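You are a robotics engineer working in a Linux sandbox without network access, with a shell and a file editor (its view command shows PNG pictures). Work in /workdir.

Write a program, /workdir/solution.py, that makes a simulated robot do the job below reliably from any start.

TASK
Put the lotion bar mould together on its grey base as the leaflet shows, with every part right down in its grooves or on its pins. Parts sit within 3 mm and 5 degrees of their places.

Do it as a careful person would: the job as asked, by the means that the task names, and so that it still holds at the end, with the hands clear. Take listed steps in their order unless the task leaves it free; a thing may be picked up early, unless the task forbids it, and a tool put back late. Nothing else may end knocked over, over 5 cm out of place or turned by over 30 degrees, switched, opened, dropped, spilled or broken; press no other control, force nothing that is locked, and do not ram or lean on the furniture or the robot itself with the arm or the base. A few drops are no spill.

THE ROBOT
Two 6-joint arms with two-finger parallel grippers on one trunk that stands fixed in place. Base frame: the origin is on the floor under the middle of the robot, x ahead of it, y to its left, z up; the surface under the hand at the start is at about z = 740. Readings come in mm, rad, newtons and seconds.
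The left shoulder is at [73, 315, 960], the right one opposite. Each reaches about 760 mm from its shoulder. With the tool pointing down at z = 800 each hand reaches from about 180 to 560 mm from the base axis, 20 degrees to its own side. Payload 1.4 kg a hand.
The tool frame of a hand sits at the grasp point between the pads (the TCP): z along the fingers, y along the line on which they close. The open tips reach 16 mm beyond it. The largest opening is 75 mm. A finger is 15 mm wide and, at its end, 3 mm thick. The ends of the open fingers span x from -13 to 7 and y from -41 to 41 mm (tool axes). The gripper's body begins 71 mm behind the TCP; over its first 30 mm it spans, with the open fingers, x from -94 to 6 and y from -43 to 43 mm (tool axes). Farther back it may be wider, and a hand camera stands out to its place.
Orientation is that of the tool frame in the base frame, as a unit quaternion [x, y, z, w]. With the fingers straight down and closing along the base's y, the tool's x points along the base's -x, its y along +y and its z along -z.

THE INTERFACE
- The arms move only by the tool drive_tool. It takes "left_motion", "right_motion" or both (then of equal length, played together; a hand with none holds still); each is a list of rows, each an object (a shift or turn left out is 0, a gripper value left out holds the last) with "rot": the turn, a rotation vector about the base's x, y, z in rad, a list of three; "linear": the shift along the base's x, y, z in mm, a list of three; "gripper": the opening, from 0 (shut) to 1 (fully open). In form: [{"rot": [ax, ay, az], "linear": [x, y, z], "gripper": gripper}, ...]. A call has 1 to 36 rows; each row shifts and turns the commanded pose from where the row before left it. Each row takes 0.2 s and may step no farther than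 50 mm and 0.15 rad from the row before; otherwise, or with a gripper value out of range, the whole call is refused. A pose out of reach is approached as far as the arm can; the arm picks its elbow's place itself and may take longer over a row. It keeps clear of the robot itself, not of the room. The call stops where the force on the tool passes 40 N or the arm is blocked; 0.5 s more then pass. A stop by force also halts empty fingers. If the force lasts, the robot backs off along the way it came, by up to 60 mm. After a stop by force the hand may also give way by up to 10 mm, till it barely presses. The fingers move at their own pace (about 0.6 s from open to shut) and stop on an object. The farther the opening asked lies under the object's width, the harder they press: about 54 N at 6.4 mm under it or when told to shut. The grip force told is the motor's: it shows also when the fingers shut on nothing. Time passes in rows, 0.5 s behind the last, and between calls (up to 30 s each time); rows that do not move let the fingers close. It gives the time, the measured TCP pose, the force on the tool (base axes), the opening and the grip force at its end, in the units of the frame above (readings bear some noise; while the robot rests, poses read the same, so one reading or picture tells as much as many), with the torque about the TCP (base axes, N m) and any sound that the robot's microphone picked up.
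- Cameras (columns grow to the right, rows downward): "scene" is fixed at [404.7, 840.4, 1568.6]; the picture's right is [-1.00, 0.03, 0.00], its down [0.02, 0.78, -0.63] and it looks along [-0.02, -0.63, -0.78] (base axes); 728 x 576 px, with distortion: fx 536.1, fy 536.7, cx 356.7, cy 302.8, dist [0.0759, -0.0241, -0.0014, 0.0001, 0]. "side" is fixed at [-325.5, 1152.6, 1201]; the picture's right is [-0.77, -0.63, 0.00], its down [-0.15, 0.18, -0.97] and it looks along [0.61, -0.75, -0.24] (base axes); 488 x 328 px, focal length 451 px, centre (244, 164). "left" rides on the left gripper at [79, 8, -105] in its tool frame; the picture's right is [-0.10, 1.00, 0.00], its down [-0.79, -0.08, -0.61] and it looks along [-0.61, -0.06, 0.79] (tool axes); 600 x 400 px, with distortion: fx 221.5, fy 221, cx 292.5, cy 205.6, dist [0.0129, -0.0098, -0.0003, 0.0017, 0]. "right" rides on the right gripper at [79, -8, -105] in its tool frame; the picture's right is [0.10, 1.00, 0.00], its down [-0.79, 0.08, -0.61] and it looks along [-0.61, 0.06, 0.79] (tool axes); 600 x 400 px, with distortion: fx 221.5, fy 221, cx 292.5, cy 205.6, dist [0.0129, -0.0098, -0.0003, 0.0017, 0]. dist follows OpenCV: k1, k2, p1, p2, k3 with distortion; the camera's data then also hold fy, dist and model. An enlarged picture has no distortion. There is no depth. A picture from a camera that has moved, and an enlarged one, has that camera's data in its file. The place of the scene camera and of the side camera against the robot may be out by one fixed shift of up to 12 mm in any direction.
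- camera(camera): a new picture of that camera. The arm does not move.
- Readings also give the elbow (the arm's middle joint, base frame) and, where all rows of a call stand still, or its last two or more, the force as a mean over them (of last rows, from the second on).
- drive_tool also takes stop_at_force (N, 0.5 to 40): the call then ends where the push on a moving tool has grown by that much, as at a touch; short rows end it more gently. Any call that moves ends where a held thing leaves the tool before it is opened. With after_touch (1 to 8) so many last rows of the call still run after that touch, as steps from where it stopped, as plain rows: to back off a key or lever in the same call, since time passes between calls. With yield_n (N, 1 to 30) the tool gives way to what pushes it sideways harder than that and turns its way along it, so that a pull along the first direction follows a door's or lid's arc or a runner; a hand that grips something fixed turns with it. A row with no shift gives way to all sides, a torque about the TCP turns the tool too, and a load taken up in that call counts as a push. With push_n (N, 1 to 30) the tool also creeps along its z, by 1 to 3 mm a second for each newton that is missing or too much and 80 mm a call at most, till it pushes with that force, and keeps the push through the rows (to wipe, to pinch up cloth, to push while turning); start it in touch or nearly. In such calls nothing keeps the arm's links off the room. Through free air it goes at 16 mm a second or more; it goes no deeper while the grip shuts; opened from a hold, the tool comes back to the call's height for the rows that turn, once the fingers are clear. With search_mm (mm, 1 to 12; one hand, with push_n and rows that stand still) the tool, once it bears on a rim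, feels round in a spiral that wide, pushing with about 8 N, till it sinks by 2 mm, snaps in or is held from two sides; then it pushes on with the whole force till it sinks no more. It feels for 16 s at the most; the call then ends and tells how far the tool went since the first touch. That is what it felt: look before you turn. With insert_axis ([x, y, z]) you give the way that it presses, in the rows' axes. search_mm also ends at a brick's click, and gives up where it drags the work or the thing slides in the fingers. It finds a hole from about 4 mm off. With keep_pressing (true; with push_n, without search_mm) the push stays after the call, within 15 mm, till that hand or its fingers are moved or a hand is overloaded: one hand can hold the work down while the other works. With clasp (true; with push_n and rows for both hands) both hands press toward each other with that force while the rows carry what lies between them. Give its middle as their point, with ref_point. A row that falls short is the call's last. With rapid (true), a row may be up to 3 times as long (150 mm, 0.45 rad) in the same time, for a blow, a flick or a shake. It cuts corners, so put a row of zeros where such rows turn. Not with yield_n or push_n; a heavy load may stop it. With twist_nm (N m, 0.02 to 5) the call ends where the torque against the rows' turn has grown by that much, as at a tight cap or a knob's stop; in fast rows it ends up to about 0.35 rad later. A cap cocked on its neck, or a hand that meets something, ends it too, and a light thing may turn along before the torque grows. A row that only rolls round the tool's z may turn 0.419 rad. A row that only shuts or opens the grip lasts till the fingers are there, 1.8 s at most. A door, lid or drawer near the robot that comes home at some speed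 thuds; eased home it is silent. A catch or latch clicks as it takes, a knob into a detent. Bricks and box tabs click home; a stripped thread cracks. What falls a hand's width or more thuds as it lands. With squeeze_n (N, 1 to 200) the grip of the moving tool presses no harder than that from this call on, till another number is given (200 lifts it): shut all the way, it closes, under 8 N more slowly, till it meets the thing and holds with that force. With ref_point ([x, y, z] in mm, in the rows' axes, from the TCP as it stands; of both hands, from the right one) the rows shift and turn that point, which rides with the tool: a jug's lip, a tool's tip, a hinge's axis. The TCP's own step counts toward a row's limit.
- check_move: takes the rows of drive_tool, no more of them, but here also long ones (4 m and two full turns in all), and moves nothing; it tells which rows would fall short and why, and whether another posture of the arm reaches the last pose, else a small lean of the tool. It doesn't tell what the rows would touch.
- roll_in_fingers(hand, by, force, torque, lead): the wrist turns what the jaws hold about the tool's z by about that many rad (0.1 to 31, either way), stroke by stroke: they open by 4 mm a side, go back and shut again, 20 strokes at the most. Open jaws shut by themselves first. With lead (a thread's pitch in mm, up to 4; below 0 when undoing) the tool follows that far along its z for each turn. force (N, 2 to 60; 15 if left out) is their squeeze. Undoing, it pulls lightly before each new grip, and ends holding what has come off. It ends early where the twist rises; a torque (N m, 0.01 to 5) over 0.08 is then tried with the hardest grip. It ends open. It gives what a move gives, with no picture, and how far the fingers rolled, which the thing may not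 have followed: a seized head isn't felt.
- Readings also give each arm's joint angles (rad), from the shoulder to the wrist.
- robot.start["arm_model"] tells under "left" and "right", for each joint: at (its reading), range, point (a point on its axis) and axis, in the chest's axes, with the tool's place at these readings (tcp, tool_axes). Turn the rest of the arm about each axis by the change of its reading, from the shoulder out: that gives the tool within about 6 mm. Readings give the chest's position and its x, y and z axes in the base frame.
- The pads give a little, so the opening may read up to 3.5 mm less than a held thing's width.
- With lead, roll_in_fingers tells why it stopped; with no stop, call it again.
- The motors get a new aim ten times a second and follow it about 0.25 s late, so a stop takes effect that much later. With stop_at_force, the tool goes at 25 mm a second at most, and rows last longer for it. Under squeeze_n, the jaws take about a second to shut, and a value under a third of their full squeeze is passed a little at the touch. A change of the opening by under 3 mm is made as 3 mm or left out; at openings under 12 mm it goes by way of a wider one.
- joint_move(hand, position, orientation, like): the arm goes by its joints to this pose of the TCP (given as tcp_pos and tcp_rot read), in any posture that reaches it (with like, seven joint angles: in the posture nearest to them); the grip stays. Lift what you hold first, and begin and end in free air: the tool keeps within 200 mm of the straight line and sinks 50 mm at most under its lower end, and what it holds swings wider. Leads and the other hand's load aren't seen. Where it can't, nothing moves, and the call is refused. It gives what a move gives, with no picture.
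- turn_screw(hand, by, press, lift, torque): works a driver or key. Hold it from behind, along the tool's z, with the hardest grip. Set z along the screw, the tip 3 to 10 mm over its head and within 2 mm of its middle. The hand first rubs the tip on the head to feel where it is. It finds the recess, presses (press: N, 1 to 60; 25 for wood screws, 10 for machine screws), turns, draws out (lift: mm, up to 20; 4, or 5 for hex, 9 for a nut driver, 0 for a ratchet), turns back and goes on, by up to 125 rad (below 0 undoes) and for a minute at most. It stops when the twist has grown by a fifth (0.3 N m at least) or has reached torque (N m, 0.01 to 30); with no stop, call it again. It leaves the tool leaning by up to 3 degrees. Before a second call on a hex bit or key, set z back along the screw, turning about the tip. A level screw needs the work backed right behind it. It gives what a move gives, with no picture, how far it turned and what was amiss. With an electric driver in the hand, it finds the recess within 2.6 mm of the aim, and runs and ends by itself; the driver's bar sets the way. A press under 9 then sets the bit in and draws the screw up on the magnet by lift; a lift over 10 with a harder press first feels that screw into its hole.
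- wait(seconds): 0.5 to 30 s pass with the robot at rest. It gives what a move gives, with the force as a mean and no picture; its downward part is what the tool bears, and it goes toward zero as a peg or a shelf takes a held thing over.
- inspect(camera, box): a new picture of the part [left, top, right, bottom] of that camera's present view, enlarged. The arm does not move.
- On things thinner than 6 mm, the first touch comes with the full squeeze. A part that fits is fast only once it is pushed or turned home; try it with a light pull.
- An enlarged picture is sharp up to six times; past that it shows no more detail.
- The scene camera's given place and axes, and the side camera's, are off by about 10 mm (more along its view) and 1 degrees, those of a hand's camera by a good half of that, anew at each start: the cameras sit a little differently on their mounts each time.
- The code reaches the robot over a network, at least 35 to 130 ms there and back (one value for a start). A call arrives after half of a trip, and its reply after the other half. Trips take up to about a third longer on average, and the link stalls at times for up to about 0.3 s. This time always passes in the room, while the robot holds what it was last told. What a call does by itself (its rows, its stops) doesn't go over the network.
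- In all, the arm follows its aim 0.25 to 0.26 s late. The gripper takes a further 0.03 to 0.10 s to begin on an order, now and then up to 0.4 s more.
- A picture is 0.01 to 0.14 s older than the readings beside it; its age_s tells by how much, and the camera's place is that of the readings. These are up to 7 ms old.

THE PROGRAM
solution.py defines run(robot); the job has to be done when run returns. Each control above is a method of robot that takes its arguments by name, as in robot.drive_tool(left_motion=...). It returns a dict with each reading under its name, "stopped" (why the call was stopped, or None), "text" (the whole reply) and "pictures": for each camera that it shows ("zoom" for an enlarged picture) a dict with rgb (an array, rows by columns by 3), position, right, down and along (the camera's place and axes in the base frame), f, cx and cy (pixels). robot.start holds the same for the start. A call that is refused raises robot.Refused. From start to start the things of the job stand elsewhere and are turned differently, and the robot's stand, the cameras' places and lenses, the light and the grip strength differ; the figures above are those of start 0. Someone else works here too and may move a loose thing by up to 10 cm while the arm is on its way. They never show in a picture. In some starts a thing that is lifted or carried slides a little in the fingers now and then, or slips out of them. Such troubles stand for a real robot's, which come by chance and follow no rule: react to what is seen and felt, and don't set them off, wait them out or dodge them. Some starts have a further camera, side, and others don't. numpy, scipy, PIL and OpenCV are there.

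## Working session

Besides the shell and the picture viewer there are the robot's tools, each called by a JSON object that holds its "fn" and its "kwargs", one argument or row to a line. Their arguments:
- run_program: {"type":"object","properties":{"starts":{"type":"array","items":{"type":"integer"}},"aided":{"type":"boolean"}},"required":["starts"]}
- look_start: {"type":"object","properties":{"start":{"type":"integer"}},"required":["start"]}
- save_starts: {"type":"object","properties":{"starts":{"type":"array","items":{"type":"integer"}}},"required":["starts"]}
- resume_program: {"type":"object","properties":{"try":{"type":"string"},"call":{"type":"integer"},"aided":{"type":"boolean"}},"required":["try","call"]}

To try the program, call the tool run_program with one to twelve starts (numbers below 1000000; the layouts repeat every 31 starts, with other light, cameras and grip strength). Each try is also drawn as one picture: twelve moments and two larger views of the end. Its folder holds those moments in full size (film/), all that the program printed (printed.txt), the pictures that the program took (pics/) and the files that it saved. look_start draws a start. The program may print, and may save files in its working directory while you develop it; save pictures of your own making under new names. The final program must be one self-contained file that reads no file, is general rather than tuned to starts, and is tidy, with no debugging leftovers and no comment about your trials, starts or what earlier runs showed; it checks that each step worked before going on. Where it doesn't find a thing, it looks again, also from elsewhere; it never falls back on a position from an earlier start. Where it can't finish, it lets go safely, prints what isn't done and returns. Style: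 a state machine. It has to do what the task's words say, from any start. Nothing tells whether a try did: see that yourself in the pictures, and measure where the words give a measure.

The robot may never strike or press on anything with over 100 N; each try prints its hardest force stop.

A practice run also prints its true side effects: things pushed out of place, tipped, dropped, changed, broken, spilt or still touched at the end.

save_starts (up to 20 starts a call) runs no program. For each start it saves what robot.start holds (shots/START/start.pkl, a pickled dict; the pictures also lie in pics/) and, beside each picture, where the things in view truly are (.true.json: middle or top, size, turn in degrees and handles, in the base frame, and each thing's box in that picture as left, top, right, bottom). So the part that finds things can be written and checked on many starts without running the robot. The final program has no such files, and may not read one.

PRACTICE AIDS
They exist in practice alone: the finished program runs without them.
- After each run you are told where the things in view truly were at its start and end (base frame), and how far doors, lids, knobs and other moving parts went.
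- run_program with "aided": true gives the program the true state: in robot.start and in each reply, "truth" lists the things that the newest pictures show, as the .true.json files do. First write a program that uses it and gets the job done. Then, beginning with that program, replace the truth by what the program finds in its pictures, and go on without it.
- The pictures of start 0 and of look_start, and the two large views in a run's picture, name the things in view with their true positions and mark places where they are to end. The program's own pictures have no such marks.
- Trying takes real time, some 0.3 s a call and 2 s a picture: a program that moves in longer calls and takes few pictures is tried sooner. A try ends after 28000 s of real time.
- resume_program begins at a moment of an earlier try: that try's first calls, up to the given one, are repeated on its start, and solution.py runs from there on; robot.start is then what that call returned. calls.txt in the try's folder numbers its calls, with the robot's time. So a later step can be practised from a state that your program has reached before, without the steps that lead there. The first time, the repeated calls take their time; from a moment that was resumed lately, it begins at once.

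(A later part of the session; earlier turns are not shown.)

```bash
cd /workdir; cat src/h_skills.py
```

```text
# ------------------------------------------------------------------ moving about and looking

CRUISE_HEIGHT = 100.0


def corners_of(body):
    return apply(body.pose(), body.shape.corners)


class Mover:
    """Takes the hands from place to place, over the kit and out of each other's way."""

    def __init__(self, scene):
        self.scene, self.arms = scene, scene.arms
        self.out = set()

    def floor(self):
        return self.scene.board.pose()[2, 3] + CRUISE_HEIGHT

    def travel(self, goals, opening=None, staying=()):
        """Bring each arm named to its goal, or straight over it; any other one retires."""
        for arm in self.out - set(goals) - set(staying):
            self.retire(arm)
        self.out |= set(goals)
        if goals:
            drive({arm: arm.rows_along(arm.high_path(goal, self.floor()), opening) for arm, goal in goals.items()})

    def retire(self, arm):
        aside = tool_at_tip(shift(270, 470 * arm.side, self.floor() + 90), 0)
        drive({arm: arm.rows_along(arm.high_path(aside, self.floor()))})
        self.out.discard(arm)

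    def servo(self, arm, target, tolerance, part):
        """Move and look at a part until the tool is at a target that is worked out anew after each look."""
        for _ in range(3):
            arm.glide(target())
            self.watch(arm, part)
            if gap_between(arm.pose(), target(), [(-20, 0, FINGERTIP), (20, 0, FINGERTIP)]) < tolerance:
                return

    def watch(self, arm, part):
        self.scene.look(arm.camera, corners_of(part))
        if part.refuted():
            part.lost = not isinstance(part.parent, Arm)
            raise Trouble(f"the {part.shape.name} is not where it was")

    def park(self):
        """Swing both arms out to the sides, where they hide nothing from the fixed camera."""
        goals = {arm: tool_at_tip(shift(110, 555 * arm.side, self.floor() + 110) @ turned(z=40 * arm.side), 0)
                 for arm in self.arms}
        self.travel({arm: goal for arm, goal in goals.items() if gap_between(arm.pose(), goal, np.zeros(3)) > 30})
        self.out.clear()

    def viewpoint(self, arm, spot, aside=0):
        """A pose from which a hand's camera sees a spot of the board beyond the fingertips, or None."""
        spot = apply(self.scene.board.pose(), (*spot, 0))
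        away = spot - arm.kinematics.points[0]
        heading = turned(z=np.arctan2(away[1], away[0]) / DEG + aside)
        for back, height, lean in ((50, 140, 10), (90, 140, 20), (130, 140, 28), (180, 150, 36)):
            tool = tool_at_tip(shift(*spot) @ heading @ shift(-back, 0, height), lean)
            if strain(arm, [tool]) < 20 and self.scene.clearance(apply(tool, gripper_points(arm.side, FULL_OPENING))) > 14:
                return tool
        return None

    def peer(self, spot, aside):
        """Look at a spot of the board from one side; tells whether a hand could get there."""
        y = apply(self.scene.board.pose(), (*spot, 0))[1]
        for arm in sorted(self.arms, key=lambda arm: -arm.side * y):
            tool = self.viewpoint(arm, spot, aside)
            if tool is not None:
                self.travel({arm: tool}, FULL_OPENING)
                self.scene.look(arm.camera, self.scene.area(spot, 120, 120))
                return True
        return False


# ------------------------------------------------------------------ taking and leaving a part

def drawn_back(tool, distance):
    return shift(*distance * retreat(tool)) @ tool


def close_on(scene, arm, part, grasp, approach):
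    """Shut the fingers; from then on the part lies flat against the pads, midway between them."""
    arm.grip(0)
    if not arm.feels(grasp.width):
        raise Trouble(f"the fingers did not close on the {part.shape.name}")
    part.rebase(arm)
    part.local = inverse(grasp.local) @ approach @ part.local
    part.loosen((0.5, 1.5, 0.5), (2, 1, 2), inverse(part.local) @ PAD)
    arm.held, arm.grasp = part, grasp
    flush = part.local @ grasp.local
    rows = adjoint(inverse(PAD)) @ arm.against(part)
    scene.belief.observe(rows[[1, 3, 5]], (apply(flush, PAD[:3, 3])[1], *turn_of(flush)[[0, 2]]),
                         (0.5, 0.6 * DEG, 0.6 * DEG))


def take(mover, pick):
    """Grasp the part and draw it straight up. On a thin part the fingertips first feel for the ground."""
    arm, part, grasp = pick.arm, pick.part, pick.grasp

    def above(height):
        return lambda: drawn_back(part.pose() @ pick.approach, height)

    mover.travel({arm: above(grasp.depth + 40)()}, pick.opening)
    part.loosen(0.7, 0.7)
    mover.watch(arm, part)
    mover.servo(arm, above(grasp.depth + 9), 2.6, part)
    mover.servo(arm, above(0), 2.0, part)
    if grasp.depth < 10:
        arm.glide(above(-2.5)(), pace=1.5, free=False)
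    close_on(mover.scene, arm, part, grasp, pick.approach)
    mover.watch(arm, part)
    arm.glide(shift(z=16) @ arm.pose(), pace=4, free=False)


def leave(mover, arm):
    """Let the arm relax, open the fingers a little and draw them up."""
    scene, part = mover.scene, arm.held
    arm.glide(arm.pose(), free=False)
    scene.jostle()
    scene.look(arm.camera, corners_of(part))
    part.rebase(scene.base)
    arm.held = None
    arm.grip(max(arm.grasp.width + 8, 13))
    part.loosen((0.5, 0.5, 3.0 if part.shape is BAR else 0.8), 1.0)
    scene.jostle()
    scene.look(arm.camera, corners_of(part))
    arm.glide(drawn_back(arm.pose(), arm.grasp.depth + 12))
    part.loosen(0.5, 1.0)
    mover.watch(arm, part)


def set_down(mover, arm, goal):
    """Lower the held part on to a rest, given in the base's frame."""
    part = arm.held

    def above(height):
        return lambda: shift(z=height) @ mover.scene.base.pose() @ goal @ inverse(part.local)

    mover.travel({arm: above(0)()})
    mover.scene.look(arm.camera, corners_of(part))
    mover.servo(arm, above(8), 2.5, part)
    arm.glide(above(-2)(), pace=2.5, free=False)


def hand_over(mover, giver, offer, grasp):
    """Hold the part out in the air, and take it from there with the other hand."""
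    scene, part, taker = mover.scene, giver.held, mover.scene.other(giver)

    def behind(distance):
        return lambda: part.pose() @ grasp.local @ shift(z=-distance)

    mover.travel({giver: offer})
    mover.watch(giver, part)
    mover.travel({taker: behind(Planner.RUN_UP)()}, grasp.width + 18, staying=[giver])
    scene.look(taker.camera, corners_of(part))
    for distance, tolerance in ((grasp.depth + 12, 3.0), (0, 2.5)):
        mover.servo(taker, behind(distance), tolerance, part)
    close_on(scene, taker, part, grasp, grasp.local)
    giver.held = None
    giver.grip(giver.grasp.width + 14)
    part.loosen(1.0, 1.5)
    giver.glide(giver.pose() @ shift(z=-giver.grasp.depth - 45), pace=6)
    mover.watch(taker, part)


# ------------------------------------------------------------------ fitting a part

class Fitter:
    """Brings the held part to a goal in the base's frame, looking after every move."""

    TRIES = 10

    def __init__(self, mover, arm, goal):
        self.mover, self.scene, self.arm, self.goal = mover, mover.scene, arm, goal
        self.part = arm.held

    def place(self):
        """Where the part is, in the frame of its goal."""
        return inverse(self.scene.base.pose() @ self.goal) @ self.part.pose()

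    def tool_for(self, place):
        return self.scene.base.pose() @ self.goal @ place @ inverse(self.part.local)

    def move(self, *places, pace=2.5, free=False):
        self.arm.glide(*map(self.tool_for, places), pace=pace, free=free)
        if not free:
            self.scene.jostle()
        self.mover.watch(self.arm, self.part)

    def arrive(self):
        self.mover.travel({self.arm: self.tool_for(np.eye(4))})
        self.mover.watch(self.arm, self.part)

    def hover(self, place, tolerance=1.0):
        """Come to rest at a pose in free air; place is a function that gives it."""
        for _ in range(4):
            self.move(place(), pace=6, free=True)
            if gap_between(self.place(), place(), self.part.shape.corners) < tolerance:
                return

    def height(self, end):
        """How high an end (-1 or 1) of the part's underside is over its goal."""
        return apply(self.place(), (end * self.part.shape.high[0], 0, 0))[2]

    def push_home(self):
        """Press down; where the part hangs, ease it up and swirl it round under a light push.

        Fingertips that reach below a bar stop short on the wall, and the bar drops the rest of the way.
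        """
        overhang = tip_of(inverse(self.part.local))[2] - 3.5
        floor, hung = max(0.0, -overhang), 0
        for _ in range(self.TRIES + 4):
            before = self.place()[2, 3]
            if hung:
                angles = 2.4 * hung + np.arange(9) * np.pi / 3
                radii = min(2.5 + hung, 6) * np.array([0.5, 1, 1, 1, 1, 1, 1, 0.7, 0])
                heights = before + np.array([2, -1, -2, -2.5, -3, -3.5, -4, -4.5, -5])
                self.move(*map(shift, radii * np.cos(angles), radii * np.sin(angles), heights), pace=4)
            else:
                self.move(shift(z=0.6 * floor - 3), pace=3.5)
            if max(self.height(-1), self.height(1)) < max(floor + 1, min(1.8 + 0.8 * hung, 4.0)):
                return
            hung = 0 if hung and self.place()[2, 3] < before - 2 else hung + 1
        raise Trouble(f"the {self.part.shape.name} does not go right down")

    def fit_post(self):
        """Dip one corner into the socket, slide it to the socket's corner, and stand the post up."""
        depth, corner = BASE_TOP - SOCKET_FLOOR, POST_HALF

        def tilted(aside, height, tilt=4.0):
            return shift(-corner + aside, -corner + aside, depth + height) @ turned(tilt, -tilt) @ shift(corner, corner)

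        self.arrive()
        self.move(tilted(1.0, 14), pace=10, free=True)
        for _ in range(self.TRIES):
            self.hover(lambda: tilted(1.0, 4), 1.8)
            self.move(tilted(1.0, -3), tilted(-2.5, -4), tilted(-1.5, -7, 1.0), pace=1.5)
            if self.place()[2, 3] < depth - 2.5:
                return self.push_home()
            self.move(shift(z=5) @ self.place())
        raise Trouble("the post does not find its socket")

    def fit_between(self, supports):
        """Enter the end nearer to the camera into its support, then the other end, and push home."""
        shape = self.part.shape
        entry = {WALL: WALL_HEIGHT, BAR: PIN_TOP - POST_TOP}.get(shape, WALL_HEIGHT)
        back_off, first_pitch = (0.0, 3.0) if shape is BAR else (1.5, 5.0)

        def mouth(end):
            nominal = apply(self.goal, (end * SOCKET_AT, 0, entry))
            support = min(supports, key=lambda body: np.linalg.norm(body.seat[:2, 3] - nominal[:2]))
            return apply(inverse(self.goal) @ support.local @ inverse(support.seat), nominal)

        def entering(along, near, far):
            """The part with its ends so high over their mouths, and shifted along from the near one."""
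            start, span = mouth(-1), mouth(1) - mouth(-1)
            return (shift(start[0] + along, start[1], entry + near) @ turned(z=np.arctan2(span[1], span[0]) / DEG)
                    @ turned(y=(near - far) / (2 * SOCKET_AT) / DEG) @ shift(SOCKET_AT))

        rise = 2 * SOCKET_AT * first_pitch * DEG
        self.arrive()
        for _ in range(self.TRIES):
            self.hover(lambda: entering(back_off, 3.5, 3.5 + rise), 2.2)
            self.move(entering(back_off, -6, rise - 6))
            if self.height(-1) < entry - 2.5:
                break
            self.move(shift(z=4) @ self.place())
        else:
            raise Trouble(f"the near end of the {shape.name} does not go in")
        for _ in range(self.TRIES):
            self.move(entering(-0.7 * back_off, -7, 3.5))
            self.move(entering(-0.7 * back_off, -7, -6))
            if self.height(1) < entry - 2.5:
                return self.push_home()
        raise Trouble(f"the far end of the {shape.name} does not go in")


# ------------------------------------------------------------------ sliding the base

def slide_base(mover, contacts, way_in, goal):
    """Set both shut hands against the base and slide it along the board's x to a goal.

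    contacts holds each tool's pose in the base's frame; way_in is the last shift towards it.
    """
    scene, arms, base = mover.scene, mover.arms, mover.scene.base
    sense = np.sign(goal[0, 3] - base.local[0, 3])

    def move(place, rows):
        drive({arm: arm.rows_along([arm.solve(blend(arm.pose(), place @ contacts[arm], share)) for share in eased(rows)])
               for arm in arms})

    def look():
        for arm in arms:
            scene.look(arm.camera)

    def hands():
        return sum(tip_of(arm.pose()) for arm in arms) / 2

    mover.travel({arm: base.pose() @ shift(*-way_in) @ contacts[arm] for arm in arms}, 0)
    look()
    for height, rows in ((12, 8), (0, 4)):
        move(base.pose() @ shift(*-way_in + (0, 0, height)), rows)
        look()
    unloaded = [arm.shortfall.copy() for arm in arms]
    move(base.pose(), 5)
    look()
    for arm in arms:
        touching = tip_of(inverse(base.pose()) @ arm.pose()) - tip_of(contacts[arm])
        contacts[arm] = shift(5 * sense, touching[1], touching[2]) @ contacts[arm]
    for _ in range(10):
        left = (goal[0, 3] - base.local[0, 3]) * sense
        if left < 8:
            break
        before = hands()
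        move(scene.board.pose() @ blend(base.local, goal, min(1.0, 30 / left)), 7)
        base.local = scene.on_board(shift(*(hands() - before)[:2]) @ base.pose())
        base.loosen((4, 3, 0.5), (0.3, 0.8, 1.5))
        with contextlib.suppress(Trouble):
            look()
    for arm, shortfall in zip(arms, unloaded):
        arm.shortfall, contacts[arm] = shortfall, inverse(base.pose()) @ arm.pose()
    move(base.pose() @ shift(*-way_in - (3 * sense, 0, 0)), 5)
    flat = shift(*base.local[:2, 3]) @ turned(z=heading_of(base.local))
    base.put(scene.board, flat, (3, 3, 0.1), (0.05, 0.05, 1.2))
    look()


def draw_base(mover, goal):
    """Hook a fingertip into each near socket and draw the base towards the robot."""
    contacts = {arm: tool_at_tip(shift(-SOCKET_AT, arm.side * SOCKET_AT, BASE_TOP - 9) @ turned(z=-90 * arm.side), 25)
                for arm in mover.arms}
    slide_base(mover, contacts, np.array([0, 0, -16.0]), goal)


def return_base(mover):
    """Push the base back to its place by its near side."""
    contacts = {arm: shift(-BASE_HALF - 3, arm.side * 85, 14) @ turned(y=-25) @ tool_at_tip(turned(z=-90 * arm.side), 18)
                for arm in mover.arms}
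    slide_base(mover, contacts, np.array([12.0, 0, 0]), np.eye(4))
```

```bash
cd /workdir; cat src/i_machine.py
```

```text
# ------------------------------------------------------------------ the job

class Assembly:
    """The state machine. Each state is a method that returns the name of the next one."""

    SETBACKS_PER_PART = 14

    def __init__(self, robot):
        belief = Belief()
        self.robot = robot
        self.arms = [Arm(belief, robot, name) for name in ("left", "right")]
        self.overseer = Camera(belief, robot, "scene")
        self.scene = Scene(belief, self.arms)
        self.mover = Mover(self.scene)
        self.finder, self.errand, self.move = None, None, None
        self.setbacks, self.most_seated, self.pushes = 0, 0, 0
        self.kit_found = self.hands_know_kit = False
        self.state, self.failed_state = "calibrate", None

    def step(self):
        try:
            self.state = getattr(self, self.state)()
        except (Trouble, self.robot.Refused, np.linalg.LinAlgError) as trouble:
            print(f"Trouble in state {self.state}: {trouble}")
            self.setbacks, self.failed_state = self.setbacks + 1, self.state
            if self.state == "give_up":
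                self.state = "report"
            else:
                self.state = "recover" if self.setbacks <= self.SETBACKS_PER_PART else "give_up"

    # -------------------------------------------------------------- how the job stands

    def seated(self, shape=None):
        return [part for part in self.scene.parts if shape in (None, part.shape) and part.seat is not None]

    def lost(self):
        return [part for part in self.scene.parts if part.lost]

    def holder(self):
        return next((arm for arm in self.arms if arm.held), None)

    def open_seats(self):
        """The shape and the free seats of the first step that is not complete."""
        for shape, seats in STEPS:
            free = [seat for seat in seats
                    if not any(np.allclose(seat[:3, 3], part.seat[:3, 3], atol=1) for part in self.seated(shape))]
            if free:
                return shape, free
        return None, []

    def take_stock(self):
        """Count those parts as seated, and only those, that are seen right down in a seat."""
        base = self.scene.base
        for part in self.scene.parts:
            if part.lost or part.parent in self.arms:
                part.seat = None
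            elif part.seat is None:
                for seat, relabel in itertools.product(dict(STEPS)[part.shape], part.shape.symmetries):
                    place, corners = inverse(base.pose() @ seat) @ part.pose() @ relabel, part.shape.corners
                    if (abs(apply(place, corners) - corners) < (5, 5, 2.2)).all():
                        part.rebase(base, relabel)
                        part.seat = seat
        if len(self.seated()) > self.most_seated:
            self.most_seated, self.setbacks = len(self.seated()), 0
        if self.errand and self.errand.part.seat is not None:
            self.errand = None

    def workplace(self):
        """Where on the board both hands reach all of the base."""
        return shift(-np.clip(self.scene.board.pose()[0, 3] - 390, 0, 125))

    # -------------------------------------------------------------- finding things

    def calibrate(self):
        for arm in self.arms:
            self.scene.calibrate(arm)
        return "find_kit"

    def find_kit(self):
        """Look for the base with the fixed camera, and failing that with the hands' cameras."""
        scene = self.scene
        self.mover.park()
        for camera in [self.overseer] + [arm.camera for arm in self.arms if not arm.held]:
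            if camera.parent:
                self.mover.travel({camera.parent: self.mover.viewpoint(camera.parent, (0, 0))})
            scene.photograph(camera)
            for moved in [scene.base, scene.board] if self.kit_found else [scene.board]:
                before = scene.belief.save()
                moved.loosen((100, 100, 0), (0, 0, 20))
                if scene.locate_base(140 if self.kit_found else 280, 32):
                    self.kit_found = True
                    return "survey"
                scene.belief.restore(before)
        raise Trouble("the kit is not in sight")

    def survey(self):
        """Check on all parts with the fixed camera. Its pictures also serve in the search for missing ones."""
        scene = self.scene
        self.mover.park()
        self.finder = Finder(scene)
        for spot in SURVEY_SPOTS:
            scene.look(self.overseer, scene.area(spot, 170, 130))
            self.finder.keep_view()
            for part in scene.bodies()[2:]:
                if part.parent not in self.arms and part.shown > 30 and abs(scene.on_board(part.pose())[1, 3] - spot[1]) < 130:
                    part.lost = part.match < (0.75 if part.shape is WALL and part.seat is None else 0.25)
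        scene.in_doubt = False
        for part in self.lost() if not self.hands_know_kit else []:
            upright = [attitude for attitude in attitudes_of(part.shape) if stands(part.shape, attitude)]
            guess = self.finder.best_guess(part, part.local[:2, 3], 330, upright)
            if guess.match > 0.55:
                self.finder.adopt(part, guess)
        return "choose" if self.hands_know_kit else "meet"

    def meet(self):
        """Show the base to both hand cameras, which tells the errors of the arms."""
        scene = self.scene
        self.mover.travel({arm: self.mover.viewpoint(arm, (0, 80 * arm.side)) for arm in self.arms})
        for arm in self.arms:
            scene.photograph(arm.camera)
            if not scene.locate_base(80, 8):
                raise Trouble(f"the {arm.name} hand's camera does not see the base")
        self.hands_know_kit = True
        return "choose"

    def search(self):
        """Look for a lost part from nearby, starting where it was last known. A find must hold from two sides."""
        part = self.lost()[0]
        last = self.scene.on_board(part.pose())
        spots = sorted(grid((-90, 90), range(-480, 521, 200)), key=lambda spot: np.linalg.norm(spot - last[:2, 3]))
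        for spot in [last[:2, 3]] + spots:
            aim = spot
            for count, aside in enumerate((-40, 40, 0)):
                if self.mover.peer(aim, aside):
                    self.finder.keep_view()
                guess = self.finder.best_guess(part, spot, 170, attitudes_of(part.shape))
                unmoved = gap_between(guess.place, last, part.shape.corners) < 4
                if count and guess.parallax > 25 and guess.match > (0.45 if unmoved else 0.6):
                    self.finder.adopt(part, guess)
                    return "choose"
                if guess.match > 0.5:
                    aim = apply(guess.place, part.shape.middle)[:2]
                elif count:
                    break
        self.setbacks += 4
        raise Trouble(f"a {part.shape.name} is missing")

    # -------------------------------------------------------------- part after part

    def choose(self):
        """Decide what comes next. Of a step's seats the hardest is served first, while there is a choice of parts."""
        self.take_stock()
        shape, seats = self.open_seats()
        if self.holder():
            return "route"
        if self.scene.in_doubt:
            return "survey"
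        if self.lost():
            return "search"
        if shape is None:
            return "push_back" if self.scene.base.local[0, 3] < -20 and self.pushes < 3 else "finish"
        if not self.seated() and self.scene.base.local[0, 3] > self.workplace()[0, 3] + 20:
            return "draw"
        parts, prefer = [part for part in self.scene.parts if part.shape is shape and part.seat is None], max
        if self.errand and self.errand.part in parts:
            parts, prefer = [self.errand.part], min
            if stands(shape, parts[0].pose()):
                seats = [self.errand.seat]
        for thorough in (False, True):
            picks = [Planner(self.scene, seat, thorough).pick(parts) for seat in seats]
            picks = [pick for pick in picks if pick.cost < np.inf]
            if picks:
                self.errand = prefer(picks, key=lambda pick: pick.cost)
                return "pick"
        raise Trouble(f"no hand can bring a {shape.name} to its place")

    def draw(self):
        before = self.scene.base.local[0, 3]
        draw_base(self.mover, self.workplace())
        if self.scene.base.local[0, 3] > before - 10:
            raise Trouble("the base does not come along")
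        return "choose"

    def pick(self):
        self.setbacks += 1
        take(self.mover, self.errand)
        return "route"

    def route(self):
        """Decide where the held part goes, from how it has come to lie in the fingers."""
        arm = self.holder()
        hold = arm, arm.held, inverse(arm.held.local), arm.grasp.width
        self.move = Move(np.inf)
        for thorough in (False, True):
            planner = Planner(self.scene, self.errand.seat, thorough)
            if self.move.cost == np.inf and not arm.held.refuted():
                self.move = planner.onward(*hold)
        if self.move.cost == np.inf:
            self.move = planner.anywhere(*hold)
        if self.move.cost == np.inf:
            raise Trouble(f"there is no place for the {arm.held.shape.name}")
        return self.move.state

    def fit(self):
        arm = self.holder()
        shape = arm.held.shape
        arm.held.rebase(arm, self.move.relabel)
        fitter = Fitter(self.mover, arm, self.move.goal)
        if shape is POST:
            fitter.fit_post()
        else:
            fitter.fit_between(self.seated(POST if shape in (WALL, BAR) else WALL))
        return "release"

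    def set_down(self):
        set_down(self.mover, self.holder(), self.move.goal)
        return "release"

    def hand_over(self):
        hand_over(self.mover, self.holder(), self.move.goal, self.move.grasp)
        return "route"

    def release(self):
        leave(self.mover, self.holder())
        return "choose"

    def push_back(self):
        self.pushes += 1
        return_base(self.mover)
        return "survey"

    # -------------------------------------------------------------- troubles, and the end

    def recover(self):
        """Feel whether a part is still held, free both hands, and look the whole kit over again."""
        scene = self.scene
        for arm in self.arms:
            if arm.held:
                arm.grip(0)
                if not arm.feels(arm.grasp.width):
                    arm.held.rebase(scene.board)
                    arm.held.lost, arm.held = True, None
            elif arm.opening == 0 and arm.width > 1.5:
                arm.grip(min(arm.width + 10, FULL_OPENING))
            if tip_of(arm.pose())[2] < self.mover.floor() - 30:
                arm.glide(drawn_back(arm.pose(), 25), free=False)
        scene.jostle()
        return "find_kit" if self.failed_state in ("calibrate", "find_kit", "survey", "meet") else "survey"

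    def give_up(self):
        """Put down whatever is still held."""
        arm = self.holder()
        if arm:
            move = Planner(self.scene, None, True).anywhere(arm, arm.held, inverse(arm.held.local), arm.grasp.width)
            if move.cost < np.inf:
                set_down(self.mover, arm, move.goal)
            leave(self.mover, arm)
        self.mover.park()
        return "report"

    def finish(self):
        self.mover.park()
        return "report"

    def report(self):
        for shape, seats in STEPS:
            if len(self.seated(shape)) < len(seats):
                print(f"Not done: {len(seats) - len(self.seated(shape))} of {len(seats)} {shape.name}s are not in place.")
        if len(self.seated()) == len(self.scene.parts):
            print("The mould is put together.")
        return None


def run(robot):
    assembly = Assembly(robot)
    while assembly.state:
        assembly.step()
```

```bash
cd /workdir; cat src/b_kin.py src/c_vision.py src/d_filter.py
```

```text
# ------------------------------------------------------------------ arm kinematics

class Kinematics:
    """One arm: a yaw joint, three parallel pitch joints, and a wrist of two crossing axes."""

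    JOINTS = [0, 1, 3, 4, 5, 6]

    def __init__(self, model, chest):
        self.home = np.array(model["at"])[self.JOINTS]
        self.limits = np.array(model["range"])[self.JOINTS]
        self.points = apply(chest, model["point"])[self.JOINTS]
        axes = (np.array(model["axis"]) @ chest[:3, :3].T)[self.JOINTS]
        self.axes = axes / np.linalg.norm(axes, axis=1)[:, None]
        self.tool = chest @ pose(model["tcp"], turn_of(np.array(model["tool_axes"]).T))
        self.wrist = self.points[4] + self.axes[4] * ((self.points[5] - self.points[4]) @ self.axes[4])
        self.upper, self.fore = self.points[2] - self.points[1], self.points[3] - self.points[2]
        self.straight = self.home[2] - angle_about(self.axes[2], self.upper, self.fore)

    def _joint(self, index, change):
        motion = pose(turn=self.axes[index] * change)
        motion[:3, 3] = self.points[index] - motion[:3, :3] @ self.points[index]
        return motion

    def forward(self, joints):
        """The tool's pose, and its twist for a unit turn of each joint."""
        motion, screws = np.eye(4), np.zeros((6, 6))
        for index, change in enumerate(joints - self.home):
            axis = motion[:3, :3] @ self.axes[index]
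            screws[:, index] = np.r_[skew(apply(motion, self.points[index])) @ axis, axis]
            motion = motion @ self._joint(index, change)
        return motion @ self.tool, screws

    def skeleton(self, joints):
        """The middles of the joints, from the foot to the wrist."""
        motions = itertools.accumulate(map(self._joint, range(5), joints - self.home), np.matmul, initial=np.eye(4))
        return np.array([apply(motion, point) for motion, point in zip(motions, self.points)])

    def solve(self, tool):
        """Joint angles for a pose of the tool, elbow up; None if the arm is too short."""
        motion = tool @ inverse(self.tool)
        foot, pitch_axis = self.points[0], self.axes[1]
        yaw = angle_about(self.axes[0], self.wrist - foot, apply(motion, self.wrist) - foot)
        motion = self._joint(0, -yaw) @ motion
        pointing = motion[:3, :3] @ self.axes[5]
        pitch = angle_about(pitch_axis, self.axes[5], pointing)
        pitched = pose(turn=pitch_axis * pitch)[:3, :3]
        rest = pitched.T @ motion[:3, :3]
        swing = angle_about(self.axes[4], self.axes[5], rest @ self.axes[5])
        roll = angle_about(self.axes[5], rest.T @ self.axes[4], self.axes[4])
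        span = apply(motion, self.wrist) + pitched @ (self.points[3] - self.wrist) - self.points[1]
        upper, fore = np.linalg.norm(self.upper), np.linalg.norm(self.fore)
        cosine = (span @ span - upper ** 2 - fore ** 2) / (2 * upper * fore)
        if abs(cosine) >= 1:
            return None
        elbow = self.straight + np.arccos(cosine) - self.home[2]
        bent = self.upper + pose(turn=pitch_axis * elbow)[:3, :3] @ self.fore
        shoulder = angle_about(pitch_axis, bent, span)
        return self.home + (yaw, shoulder, elbow, pitch - shoulder - elbow, swing, roll)

    def margin(self, joints):
        """Degrees left to the nearest joint limit, a straight elbow counting as one."""
        if joints is None:
            return -np.inf
        to_limits = np.minimum(joints - self.limits[:, 0], self.limits[:, 1] - joints)
        return min(to_limits.min(), (joints[2] - self.straight - 15 * DEG) / 2) / DEG


# ------------------------------------------------------------------ the gripper, in the tool's axes

FULL_OPENING, FINGERTIP, FINGER_FRONT, PAD_HALF = 75.0, 16.0, 6.1, 7.5
# Sections through a finger: z, x of its slanted back, inner and outer face beyond half the opening.
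FINGER = np.array([(15.5, -2.6, -0.4, 2.9), (8, -12.2, 0, 4.2), (0, -20.6, 0.4, 5.5), (-10.7, -29.6, 0.9, 7.3),
                   (-32, -47.6, 2, 16.1), (-50, -63, 2.9, 23.5), (-60, -94, 3, 25)])
PAD = shift(z=8)


def finger_sections(width, side):
    return np.array([[(x, side * (width / 2 + y), z) for x in (back, FINGER_FRONT) for y in (inner, outer)]
                     for z, back, inner, outer in FINGER])


def finger_outline(width):
    """The edges at which a hand's own camera sees its open fingers against the background."""
    edges = []
    for side in (-1, 1):
        sections = finger_sections(width, side)[:5]
        edges += [(a[k], b[k]) for a, b in zip(sections, sections[1:]) for k in (0, 3)]
        edges.append([(FINGER_FRONT, side * (width / 2 + y), FINGERTIP) for y in (0, 2.4)])
    return Shape("fingers", edges, [])


def gripper_pieces(width):
    """Convex pieces, as corner points, that together cover the gripper."""
    half = max(52.0, width / 2 + 27)
    pieces = [np.array(list(itertools.product((-94, 8), (-half, half), (-54, -100))), float)]
    for side in (-1, 1):
        sections = finger_sections(width, side)
        pieces += [np.r_[a, b] for a, b in zip(sections, sections[1:])]
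    return pieces


# ------------------------------------------------------------------ pictures

def to_pixels(points, focal, centre):
    return points[:, :2] / np.maximum(points[:, 2:], 1.0) * focal + centre


class View:
    """An undistorted picture. Points are given in the camera's axes; to_camera leads there from
    the frame of reference, which is the camera's own unless several views are used together."""

    def __init__(self, picture):
        self.image = cv2.GaussianBlur(np.asarray(picture["rgb"], np.float32), (0, 0), 0.8)
        self.focal = picture["f"]
        self.centre = np.array([picture["cx"], picture["cy"]]) - 0.5
        self.size = np.array(self.image.shape[1::-1])
        self.to_camera = np.eye(4)
        self.covered = np.zeros(self.image.shape[:2], np.uint8)

    def project(self, points):
        return to_pixels(points, self.focal, self.centre)

    def cover(self, pieces):
        for piece in pieces:
            corners = np.clip(np.round(self.project(piece)), -3e4, 3e4).astype(np.int32)
            cv2.fillConvexPoly(self.covered, cv2.convexHull(corners), 1)
        reach = 2 * int(1.5 + self.focal / 150) + 1
        self.covered = cv2.dilate(self.covered, np.ones((reach, reach), np.uint8))

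    def shows(self, points):
        pixels = self.project(points)
        inside = (points[:, 2] > 15) & (pixels > 4).all(1) & (pixels < self.size - 5).all(1)
        columns, rows = pixels[inside].round().astype(int).T
        inside[inside] = self.covered[rows, columns] == 0
        return inside

    def colours(self, pixels):
        pixels = pixels.astype(np.float32)
        return cv2.remap(self.image, pixels[..., 0], pixels[..., 1], cv2.INTER_LINEAR,
                         borderMode=cv2.BORDER_REPLICATE)

    def contrast_across(self, pixels, normals, radius):
        """The colour gradient along each normal, at whole pixels from -radius to radius."""
        line = pixels[:, None] + np.arange(-radius - 1, radius + 2)[None, :, None] * normals[:, None]
        aside = 1.5 * normals[:, None, ::-1] * (1, -1)
        colours = sum(self.colours(line + k * aside) for k in (-1, 0, 1))
        return np.linalg.norm(colours[:, 2:] - colours[:, :-2], axis=2) / 6


def nearest_peaks(contrast):
    """Offset from the middle and height of the peak in each row that is both near and clear."""
    radius = contrast.shape[1] // 2
    offsets = np.arange(1 - radius, radius)
    left, middle, right = contrast[:, :-2], contrast[:, 1:-1], contrast[:, 2:]
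    merit = ((middle > left) & (middle >= right)) * np.minimum(middle, 10) * np.exp(-1.5 * (offsets / radius) ** 2)
    best = np.arange(len(contrast)), merit.argmax(1)
    a, b, c = left[best], middle[best], right[best]
    fraction = np.clip(0.5 * (a - c) / np.minimum(a - 2 * b + c, -1e-6), -0.5, 0.5)
    return offsets[best[1]] + fraction, np.where(merit[best] > 0, b, 0)


def crosses(origin, ends, boxes):
    """Whether the line from the origin to each end runs through one of the boxes."""
    rays = ends - origin
    scale = 1 / np.where(abs(rays) < 1e-9, 1e-9, rays)[:, None]
    first, second = (boxes[:, 0] + 0.06 - origin) * scale, (boxes[:, 1] - 0.06 - origin) * scale
    enter, leave = np.minimum(first, second).max(2), np.maximum(first, second).min(2)
    return ((leave > np.maximum(enter, 0)) & (enter < 1)).any(1)


class Samples:
    """Points on those edges of the first few shapes that a view should show; all shapes may hide them."""

    SPACING = 6.0

    def __init__(self, view, shapes, places, count):
        self.view = view
        seen = view.to_camera @ np.array(places)
        outlines = [shape.edges_from(inverse(place)[:3, 3]) for shape, place in zip(shapes[:count], seen)]
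        owner = np.repeat(np.arange(count), list(map(len, outlines)))
        edges, ends = np.concatenate(outlines), np.concatenate(list(map(apply, seen, outlines)))
        length = np.linalg.norm(view.project(ends[:, 0]) - view.project(ends[:, 1]), axis=1)
        counts = np.where(length > 2.5, np.clip(np.ceil(length / self.SPACING), 1, 150), 0).astype(int)
        edge = np.repeat(np.arange(len(edges)), counts)
        share = ((np.arange(len(edge)) - (np.cumsum(counts) - counts)[edge] + 0.5) / counts[edge])[:, None]
        points = ends[edge, 0] * (1 - share) + ends[edge, 1] * share
        keep = np.flatnonzero(view.shows(points))
        for shape, place in zip(shapes, seen):
            to_shape = inverse(place)
            eye, local = to_shape[:3, 3], apply(to_shape, points[keep])
            behind = crosses(eye, local, np.array([[shape.low, shape.high]]))
            behind[behind] = crosses(eye, local[behind], shape.boxes)
            keep = keep[~behind]
        edge, share = edge[keep], share[keep]
        self.owner = owner[edge]
        self.points = edges[edge, 0] * (1 - share) + edges[edge, 1] * share
        self.tangents = edges[edge, 1] - edges[edge, 0]
        self.place(places)
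        self.weights = np.where(self._crowded(), 0.1, 1.0)

    def place(self, places):
        """Project the points anew; rows say how far each moves for a twist in the frame of reference."""
        places = (self.view.to_camera @ np.array(places))[self.owner]
        points = np.einsum("nij,nj->ni", places[:, :3, :3], self.points) + places[:, :3, 3]
        tangents = np.einsum("nij,nj->ni", places[:, :3, :3], self.tangents)
        self.pixels = self.view.project(points)
        along = self.view.project(points + 1e-4 * tangents) - self.pixels
        self.normals = along[:, ::-1] * (-1, 1) / (np.linalg.norm(along, axis=1)[:, None] + 1e-15)
        depth = np.maximum(points[:, 2:], 1.0)
        pull = np.c_[self.normals, -(self.normals * points[:, :2] / depth).sum(1)] * self.view.focal / depth
        self.rows = np.c_[pull, np.cross(points, pull)] @ adjoint(self.view.to_camera)

    def _crowded(self):
        """Points whose edge runs so close beside another that the picture merges the two."""
        a, b = cKDTree(self.pixels).query_pairs(5.0, output_type="ndarray").T
        apart = abs(((self.pixels[a] - self.pixels[b]) * self.normals[a]).sum(1))
        close = (abs((self.normals[a] * self.normals[b]).sum(1)) > 0.9) & (apart > 0.5) & (apart < 3.5)
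        return np.isin(np.arange(len(self.pixels)), np.r_[a[close], b[close]])

    def contrast(self, radius, chosen=slice(None)):
        pixels = self.pixels[chosen]
        if not len(pixels):
            return np.zeros((0, 2 * radius + 1), np.float32)
        return self.view.contrast_across(pixels, self.normals[chosen], radius)


def crosswise(normals):
    """Which edges run across the way that most of them run in the picture."""
    main = np.linalg.eigh(normals.T @ normals)[1][:, 1]
    return abs(normals @ main) < 0.6


def best_offset(contrast, rows, weights, rng):
    """The draw z from a unit normal prior for which the shifts rows @ z land best on contrast."""
    radius = contrast.shape[1] // 2
    edginess = contrast / (contrast + 5)
    edginess = (edginess - edginess.mean(1, keepdims=True)) * weights[:, None] * min(1.0, 150 / weights.sum())
    starts = np.arange(len(rows)) * contrast.shape[1]
    mean, root = np.zeros(6), np.eye(6)
    for blur in (radius / 10, radius / 14, radius / 20, radius / 40, 0, 0):
        table = cv2.GaussianBlur(edginess, (0, 1), max(0.7, blur)).ravel()
        draws = mean + rng.standard_normal((300 + 40 * radius, 6)) @ root.T
        draws[0] = mean
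        cells = np.clip((draws @ rows.T).astype(np.float32) + radius + 0.5, 0, 2 * radius).astype(np.int32)
        merit = table[cells + starts].sum(1) - 0.25 * (draws ** 2).sum(1)
        elite = draws[np.argsort(-merit)[:24]]
        mean, root = elite[:3].mean(0), np.linalg.cholesky(np.cov(elite.T) + 1e-6 * np.eye(6))
    return mean


# ------------------------------------------------------------------ what is known, and how well

class Belief:
    """The covariance of the errors of all frames; each frame owns some of its columns."""

    def __init__(self):
        self.frames = []
        self.covariance = np.zeros((0, 0))

    def enrol(self, frame, deviations):
        start = len(self.covariance)
        self.frames.append(frame)
        self.covariance = np.pad(self.covariance, (0, len(deviations)))
        columns = np.arange(start, len(self.covariance))
        self.loosen(columns, deviations)
        return columns

    def loosen(self, columns, deviations):
        self.covariance[columns, columns] += np.square(deviations)

    def reset(self, columns, deviations):
        self.covariance[columns, :] = self.covariance[:, columns] = 0
        self.loosen(columns, deviations)

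    def correct(self, step):
        for frame in self.frames:
            frame.correct(step[frame.columns])

    def after(self, information, covariance=None):
        covariance = self.covariance if covariance is None else covariance
        result = np.linalg.solve(np.eye(len(covariance)) + covariance @ information, covariance)
        return (result + result.T) / 2

    def observe(self, rows, errors, deviations):
        """Take in a measurement of rows @ (all errors)."""
        weighted = rows.T / np.square(deviations)
        self.covariance = self.after(weighted @ rows)
        self.correct(self.covariance @ weighted @ errors)

    def save(self):
        return self.covariance.copy(), [dict(vars(frame)) for frame in self.frames]

    def restore(self, saved):
        self.covariance = saved[0].copy()
        for frame, state in zip(self.frames, saved[1]):
            vars(frame).update(state)


class Frame:
    """An uncertain pose relative to a parent frame."""

    def __init__(self, belief, parent, local, deviations):
        self.belief, self.parent, self.local = belief, parent, local
        self.columns = belief.enrol(self, deviations)

    def pose(self):
        return self.local if self.parent is None else self.parent.pose() @ self.local

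    def jacobian(self):
        """The frame's twist in the world for a unit of each error."""
        result = np.zeros((6, len(self.belief.covariance))) if self.parent is None else self.parent.jacobian()
        result[:, self.columns] += adjoint(self.pose())
        return result

    def correct(self, step):
        self.local = self.local @ pose(step[:3], step[3:])

    def loosen(self, mm, degrees, axes=np.eye(4)):
        """Allow for a move along and about some axes, given in the frame's own."""
        root = adjoint(axes) * spread(mm, degrees)
        self.belief.covariance[np.ix_(self.columns, self.columns)] += root @ root.T

    def deviations(self):
        return np.sqrt(np.maximum(self.belief.covariance[self.columns, self.columns], 0))

    def put(self, parent, local, mm, degrees):
        self.parent, self.local = parent, local
        self.belief.reset(self.columns, spread(mm, degrees))

    def against(self, other):
        """The frame's twist against another one, in its own axes, for a unit of each error."""
        return adjoint(inverse(self.pose())) @ (self.jacobian() - other.jacobian())

    def rattle(self, rest, mm, degrees, memory=0.9):
        """The frame may have moved anywhere within its play around a pose of rest."""
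        self.local = blend(rest, self.local, memory)
        self.belief.covariance[self.columns, :] *= memory
        self.belief.covariance[:, self.columns] *= memory
        self.belief.loosen(self.columns, spread(mm, degrees) * np.sqrt(1 - memory ** 2))

    def rebase(self, parent, relabel=np.eye(4)):
        """Hang the frame on another parent, and turn its axes, without losing what is known."""
        place = self.pose() @ relabel
        change = np.eye(len(self.belief.covariance))
        change[self.columns] = adjoint(inverse(place)) @ (self.jacobian() - parent.jacobian())
        self.belief.covariance = change @ self.belief.covariance @ change.T
        self.parent, self.local = parent, inverse(parent.pose()) @ place


class Body(Frame):
    """A thing with a shape. After a look, shown counts its edge points in view,
    and match is the share of them that the pictures bear out."""

    def __init__(self, belief, shape, parent, local, deviations):
        super().__init__(belief, parent, local, deviations)
        self.shape = shape
        self.shown, self.match = 0, 0.0
        self.lost, self.seat = False, None

    def confirmed(self):
        return self.shown >= 15 and self.match >= Fit.GOOD_MATCH

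    def refuted(self):
        return self.shown >= 15 and self.match < Fit.GOOD_MATCH


def agreement(bodies):
    """How many edge points of some bodies were in view, and the share of them that was borne out."""
    shown = sum(body.shown for body in bodies)
    return shown, sum(body.shown * body.match for body in bodies) / max(shown, 1e-9)


class Fit:
    """Brings the belief about some bodies into line with views that share a frame of reference."""

    GOOD_MATCH = 0.4
    PIXEL_NOISE = 0.6

    def __init__(self, belief, reference, views, bodies, screens=()):
        self.belief, self.reference, self.views, self.bodies = belief, reference, views, bodies
        self.screens = list(screens)
        self.rng = np.random.default_rng(0)
        self.moved = np.zeros(len(belief.covariance))
        self.left_open, self.borne_out = belief.covariance, None
        self._sample()

    def run(self, anchors):
        """Align the anchors as one piece, then each other body, then polish all together."""
        others = [body for body in self.bodies if body not in anchors]
        for group in [anchors] + [[body] for body in others]:
            self._search(group)
        self._sample()
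        for radius in (5, 4):
            self._polish(radius, self.bodies)
        self._grade()
        trusted = [body for body in self.bodies if body.match >= 0.8 * self.GOOD_MATCH]
        for radius in (3, 3):
            information = self._polish(radius, trusted)
        self._grade()
        self.belief.covariance = self.belief.after(information)

    def _places(self):
        to_reference = inverse(self.reference.pose())
        return [to_reference @ body.pose() for body in self.bodies + self.screens]

    def _sample(self):
        shapes, places = [body.shape for body in self.bodies + self.screens], self._places()
        self.samples = [Samples(view, shapes, places, len(self.bodies)) for view in self.views]

    def _relative(self, body):
        """The body's twist against the frame of reference, in that frame's axes, for a unit of each error."""
        return adjoint(inverse(self.reference.pose())) @ (body.jacobian() - self.reference.jacobian())

    def _move(self, step):
        self.belief.correct(step)
        self.moved += step
        places = self._places()
        for samples in self.samples:
            samples.place(places)

    def _search(self, group):
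        owners, narrowing = [self.bodies.index(body) for body in group], 1.0
        while True:
            chosen = [np.flatnonzero(np.isin(samples.owner, owners)) for samples in self.samples]
            count = sum(map(len, chosen))
            if count < 12:
                return
            chosen = [indices[::1 + count // 350] for indices in chosen]
            rows, normals = (np.concatenate([getattr(samples, name)[k] for samples, k in zip(self.samples, chosen)])
                             for name in ("rows", "normals"))
            across = crosswise(normals)
            weights = np.where(across, np.clip(0.5 * len(rows) / (across.sum() + 1), 1, 4), 1)
            relative = self._relative(group[0])
            root = np.linalg.cholesky(relative @ self.left_open @ relative.T + np.diag(spread(0.02, 0.01) ** 2))
            doubt = np.percentile(np.linalg.norm(rows @ root, axis=1), 80) * narrowing
            if doubt > 1:
                radius = int(min(60, 3 * doubt + 3))
                contrast = np.concatenate([s.contrast(radius, k) for s, k in zip(self.samples, chosen)])
                offset = narrowing * best_offset(contrast, narrowing * rows @ root, weights, self.rng)
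                self._move(self.left_open @ relative.T @ np.linalg.solve(root.T, offset))
            if doubt < 7:
                break
            narrowing *= 0.4
            self._sample()
        self.left_open = self.belief.after(relative.T @ rows.T @ rows @ relative / 25, self.left_open)

    def gather(self, name):
        return np.concatenate([getattr(samples, name) for samples in self.samples])

    def _match(self, radius):
        """For all points: the offset of the nearest edge, and how that edge stands out."""
        contrast = np.concatenate([samples.contrast(8) for samples in self.samples])
        offsets, heights = nearest_peaks(contrast[:, 8 - radius:9 + radius])
        return offsets, heights / np.minimum(1.5 + 2.5 * np.median(contrast, 1), 11)

    @staticmethod
    def _model_noise(shape, sight):
        """The covariance of what no number of edge points averages out: a body's pose, and its size."""
        distance = np.linalg.norm(sight) / 100
        noise = np.diag(np.r_[spread(0.06 * distance, 0.05), np.full(3, 0.1)] ** 2) * (16 if shape is BOARD else 1)
        noise[:3, :3] += np.outer(sight, sight) * (0.001 * distance) ** 2
        return noise

    def _polish(self, radius, trusted):
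        offsets, clearness = self._match(radius)
        weights = self.gather("weights") * np.clip(clearness / 1.5, 0, 1) ** 2 / (1 + (4 * offsets / radius) ** 2) ** 2
        owner, rows, points = self.gather("owner"), self.gather("rows"), self.gather("points")
        information, pull = np.zeros_like(self.belief.covariance), np.zeros_like(self.moved)
        for index, (body, place) in enumerate(zip(self.bodies, self._places())):
            own, shape = owner == index, body.shape
            if body in trusted and own.sum() >= 8:
                local = rows[own] @ adjoint(place)
                effects = np.c_[local, local[:, :3] * (points[own] - shape.middle) / (shape.high - shape.middle)]
                weighted = effects.T * weights[own] / self.PIXEL_NOISE ** 2
                noise = self._model_noise(shape, points[own].mean(0) - inverse(place)[:3, 3])
                weighted = np.linalg.solve(np.eye(9) + weighted @ effects @ noise, weighted)[:6]
                relative = body.against(self.reference)
                information += relative.T @ (weighted @ local) @ relative
                pull += relative.T @ (weighted @ offsets[own])
        self._move(self.belief.after(information) @ (pull + information @ self.moved) - self.moved)
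        return information

    def _grade(self):
        """Long edges also match a part that has slid along itself, so the others are judged apart."""
        offsets, clearness = self._match(3)
        self.borne_out = borne_out = (abs(offsets) < 1.2) & (clearness > 1)
        owner, weights = self.gather("owner"), self.gather("weights")
        for index, body in enumerate(self.bodies):
            own = owner == index
            across = np.sqrt(weights[own]) * np.concatenate([crosswise(s.normals[s.owner == index]) for s in self.samples])
            body.shown = weights[own].sum()
            body.match = min(weights[own] @ borne_out[own] / max(body.shown, 1e-9),
                             (across @ borne_out[own] + 2) / (across.sum() + 2) + 0.1)
```

```bash
cd /workdir; cat src/e_arm.py
```

```text
# ------------------------------------------------------------------ cameras and arms

def camera_pose(picture):
    return pose(picture["position"], turn_of(np.c_[picture["right"], picture["down"], picture["along"]]))


class Camera(Frame):
    """A camera on an arm or, without one, fixed in the room."""

    def __init__(self, belief, robot, name, arm=None):
        picture = robot.start["pictures"][name]
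        self.mount = camera_pose(picture) if arm is None else inverse(arm.reading) @ camera_pose(picture)
        super().__init__(belief, arm, self.mount, spread(13, 1.0) if arm is None else spread(6, 0.35))
        self.robot, self.name = robot, name
        self.lens = picture["f"], np.array([picture["cx"], picture["cy"]])
        self.frame_size = np.array(picture["rgb"].shape[1::-1])

    def picture(self, region=None):
        region = [0, 0, *self.frame_size] if region is None else region
        picture = self.robot.inspect(camera=self.name, box=[float(v) for v in region])["pictures"]["zoom"]
        if self.parent:
            self.parent.reading = camera_pose(picture) @ inverse(self.mount)
        return View(picture)

    def region_around(self, points):
        """The part of the camera's frame that shows these points of the world."""
        pixels = to_pixels(apply(inverse(self.pose()), points), *self.lens)
        low, high = np.clip([pixels.min(0) - 15, pixels.max(0) + 15], 0, self.frame_size)
        half = self.frame_size / 2 * np.clip(((high - low) / self.frame_size).max(), 0.3, 0.6)
        middle = np.clip((low + high) / 2, half, self.frame_size - half)
        return np.r_[middle - half, middle + half]


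def eased(count):
    share = np.arange(1, count + 1) / count
    return share ** 2 * (3 - 2 * share)


def line(start, goal, pace):
    """Poses along a straight way, on average pace mm apart; a degree counts as 4 mm."""
    length = max(np.linalg.norm(goal[:3, 3] - start[:3, 3]), 4 * angle_of(inverse(start) @ goal) / DEG)
    return [blend(start, goal, share) for share in eased(int(length / pace) + 2)]


class Arm(Frame):
    """One arm. Its pose is the tool's true one: the reading, corrected by the errors of the joints.

    Of the twelve errors (local), six last and six change with every move. The joints stick,
    so each is aimed past its goal by its dead band, and by what it has lately fallen short.
    """

    LASTING, PASSING = np.full(6, 1.3 * DEG), np.array([0.13, 0.12, 0.12, 0.12, 0.12, 0.1]) * DEG
    DEAD_BAND = np.array([0.13, 0.37, 0.12, 0.19, 0.19, 0.13]) * DEG

    def __init__(self, belief, robot, name):
        super().__init__(belief, None, np.zeros(12), np.r_[self.LASTING, self.PASSING])
        start = robot.start
        self.robot, self.name = robot, name
        self.side = 1 if name == "left" else -1
        chest = pose(start["chest position"], turn_of(np.array(start["chest axes"]).T))
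        self.kinematics = Kinematics(start["arm_model"][name], chest)
        self.joints, self.reading = self.kinematics.home, self.kinematics.tool
        self.aimed, self.shortfall = self.reading, np.zeros(6)
        self.width = self.opening = start[name + "_width"]
        self.camera = Camera(belief, robot, name, self)
        self.held, self.grasp = None, None

    def true_joints(self):
        return self.joints + self.local[:6] + self.local[6:]

    def pose(self):
        return self.kinematics.forward(self.true_joints())[0] @ inverse(
            self.kinematics.forward(self.joints)[0]) @ self.reading

    def jacobian(self):
        result = np.zeros((6, len(self.belief.covariance)))
        result[:, self.columns] = np.tile(self.kinematics.forward(self.true_joints())[1], 2)
        return result

    def correct(self, step):
        self.local = self.local + step

    def links(self, joints):
        """The arm behind the gripper's underside, as rods: both ends and a radius."""
        tool = self.kinematics.forward(joints)[0]
        points = [*self.kinematics.skeleton(joints), apply(tool, (-45, 0, -100))]
        return [(a, b, 45) for a, b in zip(points, points[1:])] + [(points[-1], apply(tool, self.camera.mount[:3, 3]), 25)]

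    def pieces(self, camera):
        """Convex pieces, as corner points in the world, that cover what a camera may see of the arm."""
        tool, cube = self.pose(), np.array(list(itertools.product((-1, 1), repeat=3)))
        rods = [] if camera is self.camera else self.links(self.true_joints())
        return ([apply(tool, piece) for piece in gripper_pieces(self.width)]
                + [np.r_[a + radius * cube, b + radius * cube] for a, b, radius in rods])

    def gap_to(self, other, tool, other_tool):
        """The room between the links of both arms with their tools at these poses."""
        (points, radii), (other_points, other_radii) = (
            (np.concatenate([np.linspace(a, b, 8) for a, b, _ in rods]), np.repeat([rod[2] for rod in rods], 8))
            for rods in (self.links(self.solve(tool)), other.links(other.solve(other_tool))))
        return (np.linalg.norm(points[:, None] - other_points, axis=2) - radii[:, None] - other_radii).min()

    def solve(self, tool):
        joints = self.kinematics.solve(tool)
        if self.kinematics.margin(joints) < -4:
            raise Trouble(f"the {self.name} hand cannot reach there")
        return joints

    def rows_along(self, path, opening=None):
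        """Rows that take the true joint angles through those of the path, one row for each."""
        here = self.kinematics.solve(self.pose())
        here = self.true_joints() if here is None else here
        low, high = self.kinematics.limits.T + np.array([[0.01], [-0.01]])
        low[2] = self.kinematics.straight + 0.15
        rows, before, lead = [], here, np.zeros(6)
        for joints in path:
            if abs(joints - before).max() > 1e-9:
                lead = self.DEAD_BAND * np.clip((joints - before) / (0.06 * DEG), -1, 1)
            self.goal = self.joints + joints - here
            aim = self.kinematics.forward(np.clip(self.goal + self.shortfall + lead, low, high))[0]
            step, turn = aim[:3, 3] - self.aimed[:3, 3], turn_of(aim @ inverse(self.aimed))
            pieces = int(max(np.linalg.norm(step) / 49, np.linalg.norm(turn) / 0.148)) + 1
            rows += [{"linear": list(step / pieces), "rot": list(turn / pieces)}] * pieces
            self.aimed, before = aim, joints
        if opening is not None:
            self.opening = opening
            rows[0] = {**rows[0], "gripper": opening / FULL_OPENING}
        return rows

    def straight_path(self, goals, pace):
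        stops = [self.pose()] + list(goals)
        return [self.solve(tool) for start, goal in zip(stops, stops[1:]) for tool in line(start, goal, pace)]

    def raised(self, tool, floor):
        """The pose, lifted as far as it takes to have the fingertips and their load above a floor."""
        points = [(0, y, FINGERTIP) for y in (-40, 40)]
        if self.held:
            points = np.r_[points, apply(self.held.local, self.held.shape.corners)]
        return shift(z=max(0.0, floor - apply(tool, points)[:, 2].min())) @ tool

    def high_path(self, goal, floor):
        """A way that rises to the floor, keeps above it, and ends at the goal or straight over it."""
        up, over = self.raised(self.pose(), floor), self.raised(goal, floor)
        first, last = self.solve(up), self.solve(over)
        count = max(np.linalg.norm(over[:3, 3] - up[:3, 3]) / 28, abs(last - first).max() / 0.085)
        path = self.straight_path([up], 14) if up[2, 3] > self.pose()[2, 3] + 3 else []
        for share in eased(int(count) + 3):
            joints = first + share * (last - first)
            higher = self.kinematics.solve(self.raised(self.kinematics.forward(joints)[0], floor))
            path.append(joints if higher is None else higher)
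        return path

    def glide(self, *goals, pace=5.0, free=True):
        drive({self: self.rows_along(self.straight_path(goals, pace))}, free)

    def grip(self, opening, **options):
        """Move the fingers alone."""
        self.opening = opening
        reply = self.robot.drive_tool(**{self.name + "_motion": [{"gripper": opening / FULL_OPENING}]}, **options)
        self.note(reply)

    def feels(self, width):
        """Whether the fingers have stopped on something of this width."""
        return max(0.45 * width, width - 4.5) < self.width < width + 2

    def note(self, reply):
        """Take in the readings after a move."""
        joints = np.array(reply[self.name + "_joint angles"])[Kinematics.JOINTS]
        travel = abs(joints - self.joints).max()
        self.joints, self.width = joints, reply[self.name + "_width"]
        *vector, scalar = reply[self.name + "_tcp_rot"]
        sine = np.linalg.norm(vector)
        self.reading = pose(reply[self.name + "_tcp_pos"], np.array(vector) / sine * 2 * np.arctan2(sine, scalar))
        self.belief.loosen(self.columns[:6], np.full(6, 0.15 * DEG * travel))
        self.local = np.r_[self.local[:6] + 0.3 * self.local[6:], np.zeros(6)]
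        self.belief.reset(self.columns[6:], self.PASSING)
        return travel


def drive(rows_by_arm, free=True):
    """Play rows on one arm or both. Only a move through free air tells what the joints fall short by."""
    robot = next(iter(rows_by_arm)).robot
    length = max(map(len, rows_by_arm.values()))
    for first in range(0, length, 36):
        reply = robot.drive_tool(**{arm.name + "_motion": (rows + [{"linear": [0, 0, 0]}] * length)[:length][first:first + 36]
                                    for arm, rows in rows_by_arm.items()})
        if reply["stopped"]:
            break
    for arm in rows_by_arm:
        travel = arm.note(reply)
        if reply["stopped"]:
            arm.aimed = arm.reading
        elif free:
            arm.shortfall += np.clip(0.25 + travel, 0, 0.75) * (arm.goal - arm.joints)
    if reply["stopped"]:
        raise Trouble(f"the move was stopped: {reply['stopped']}")
```

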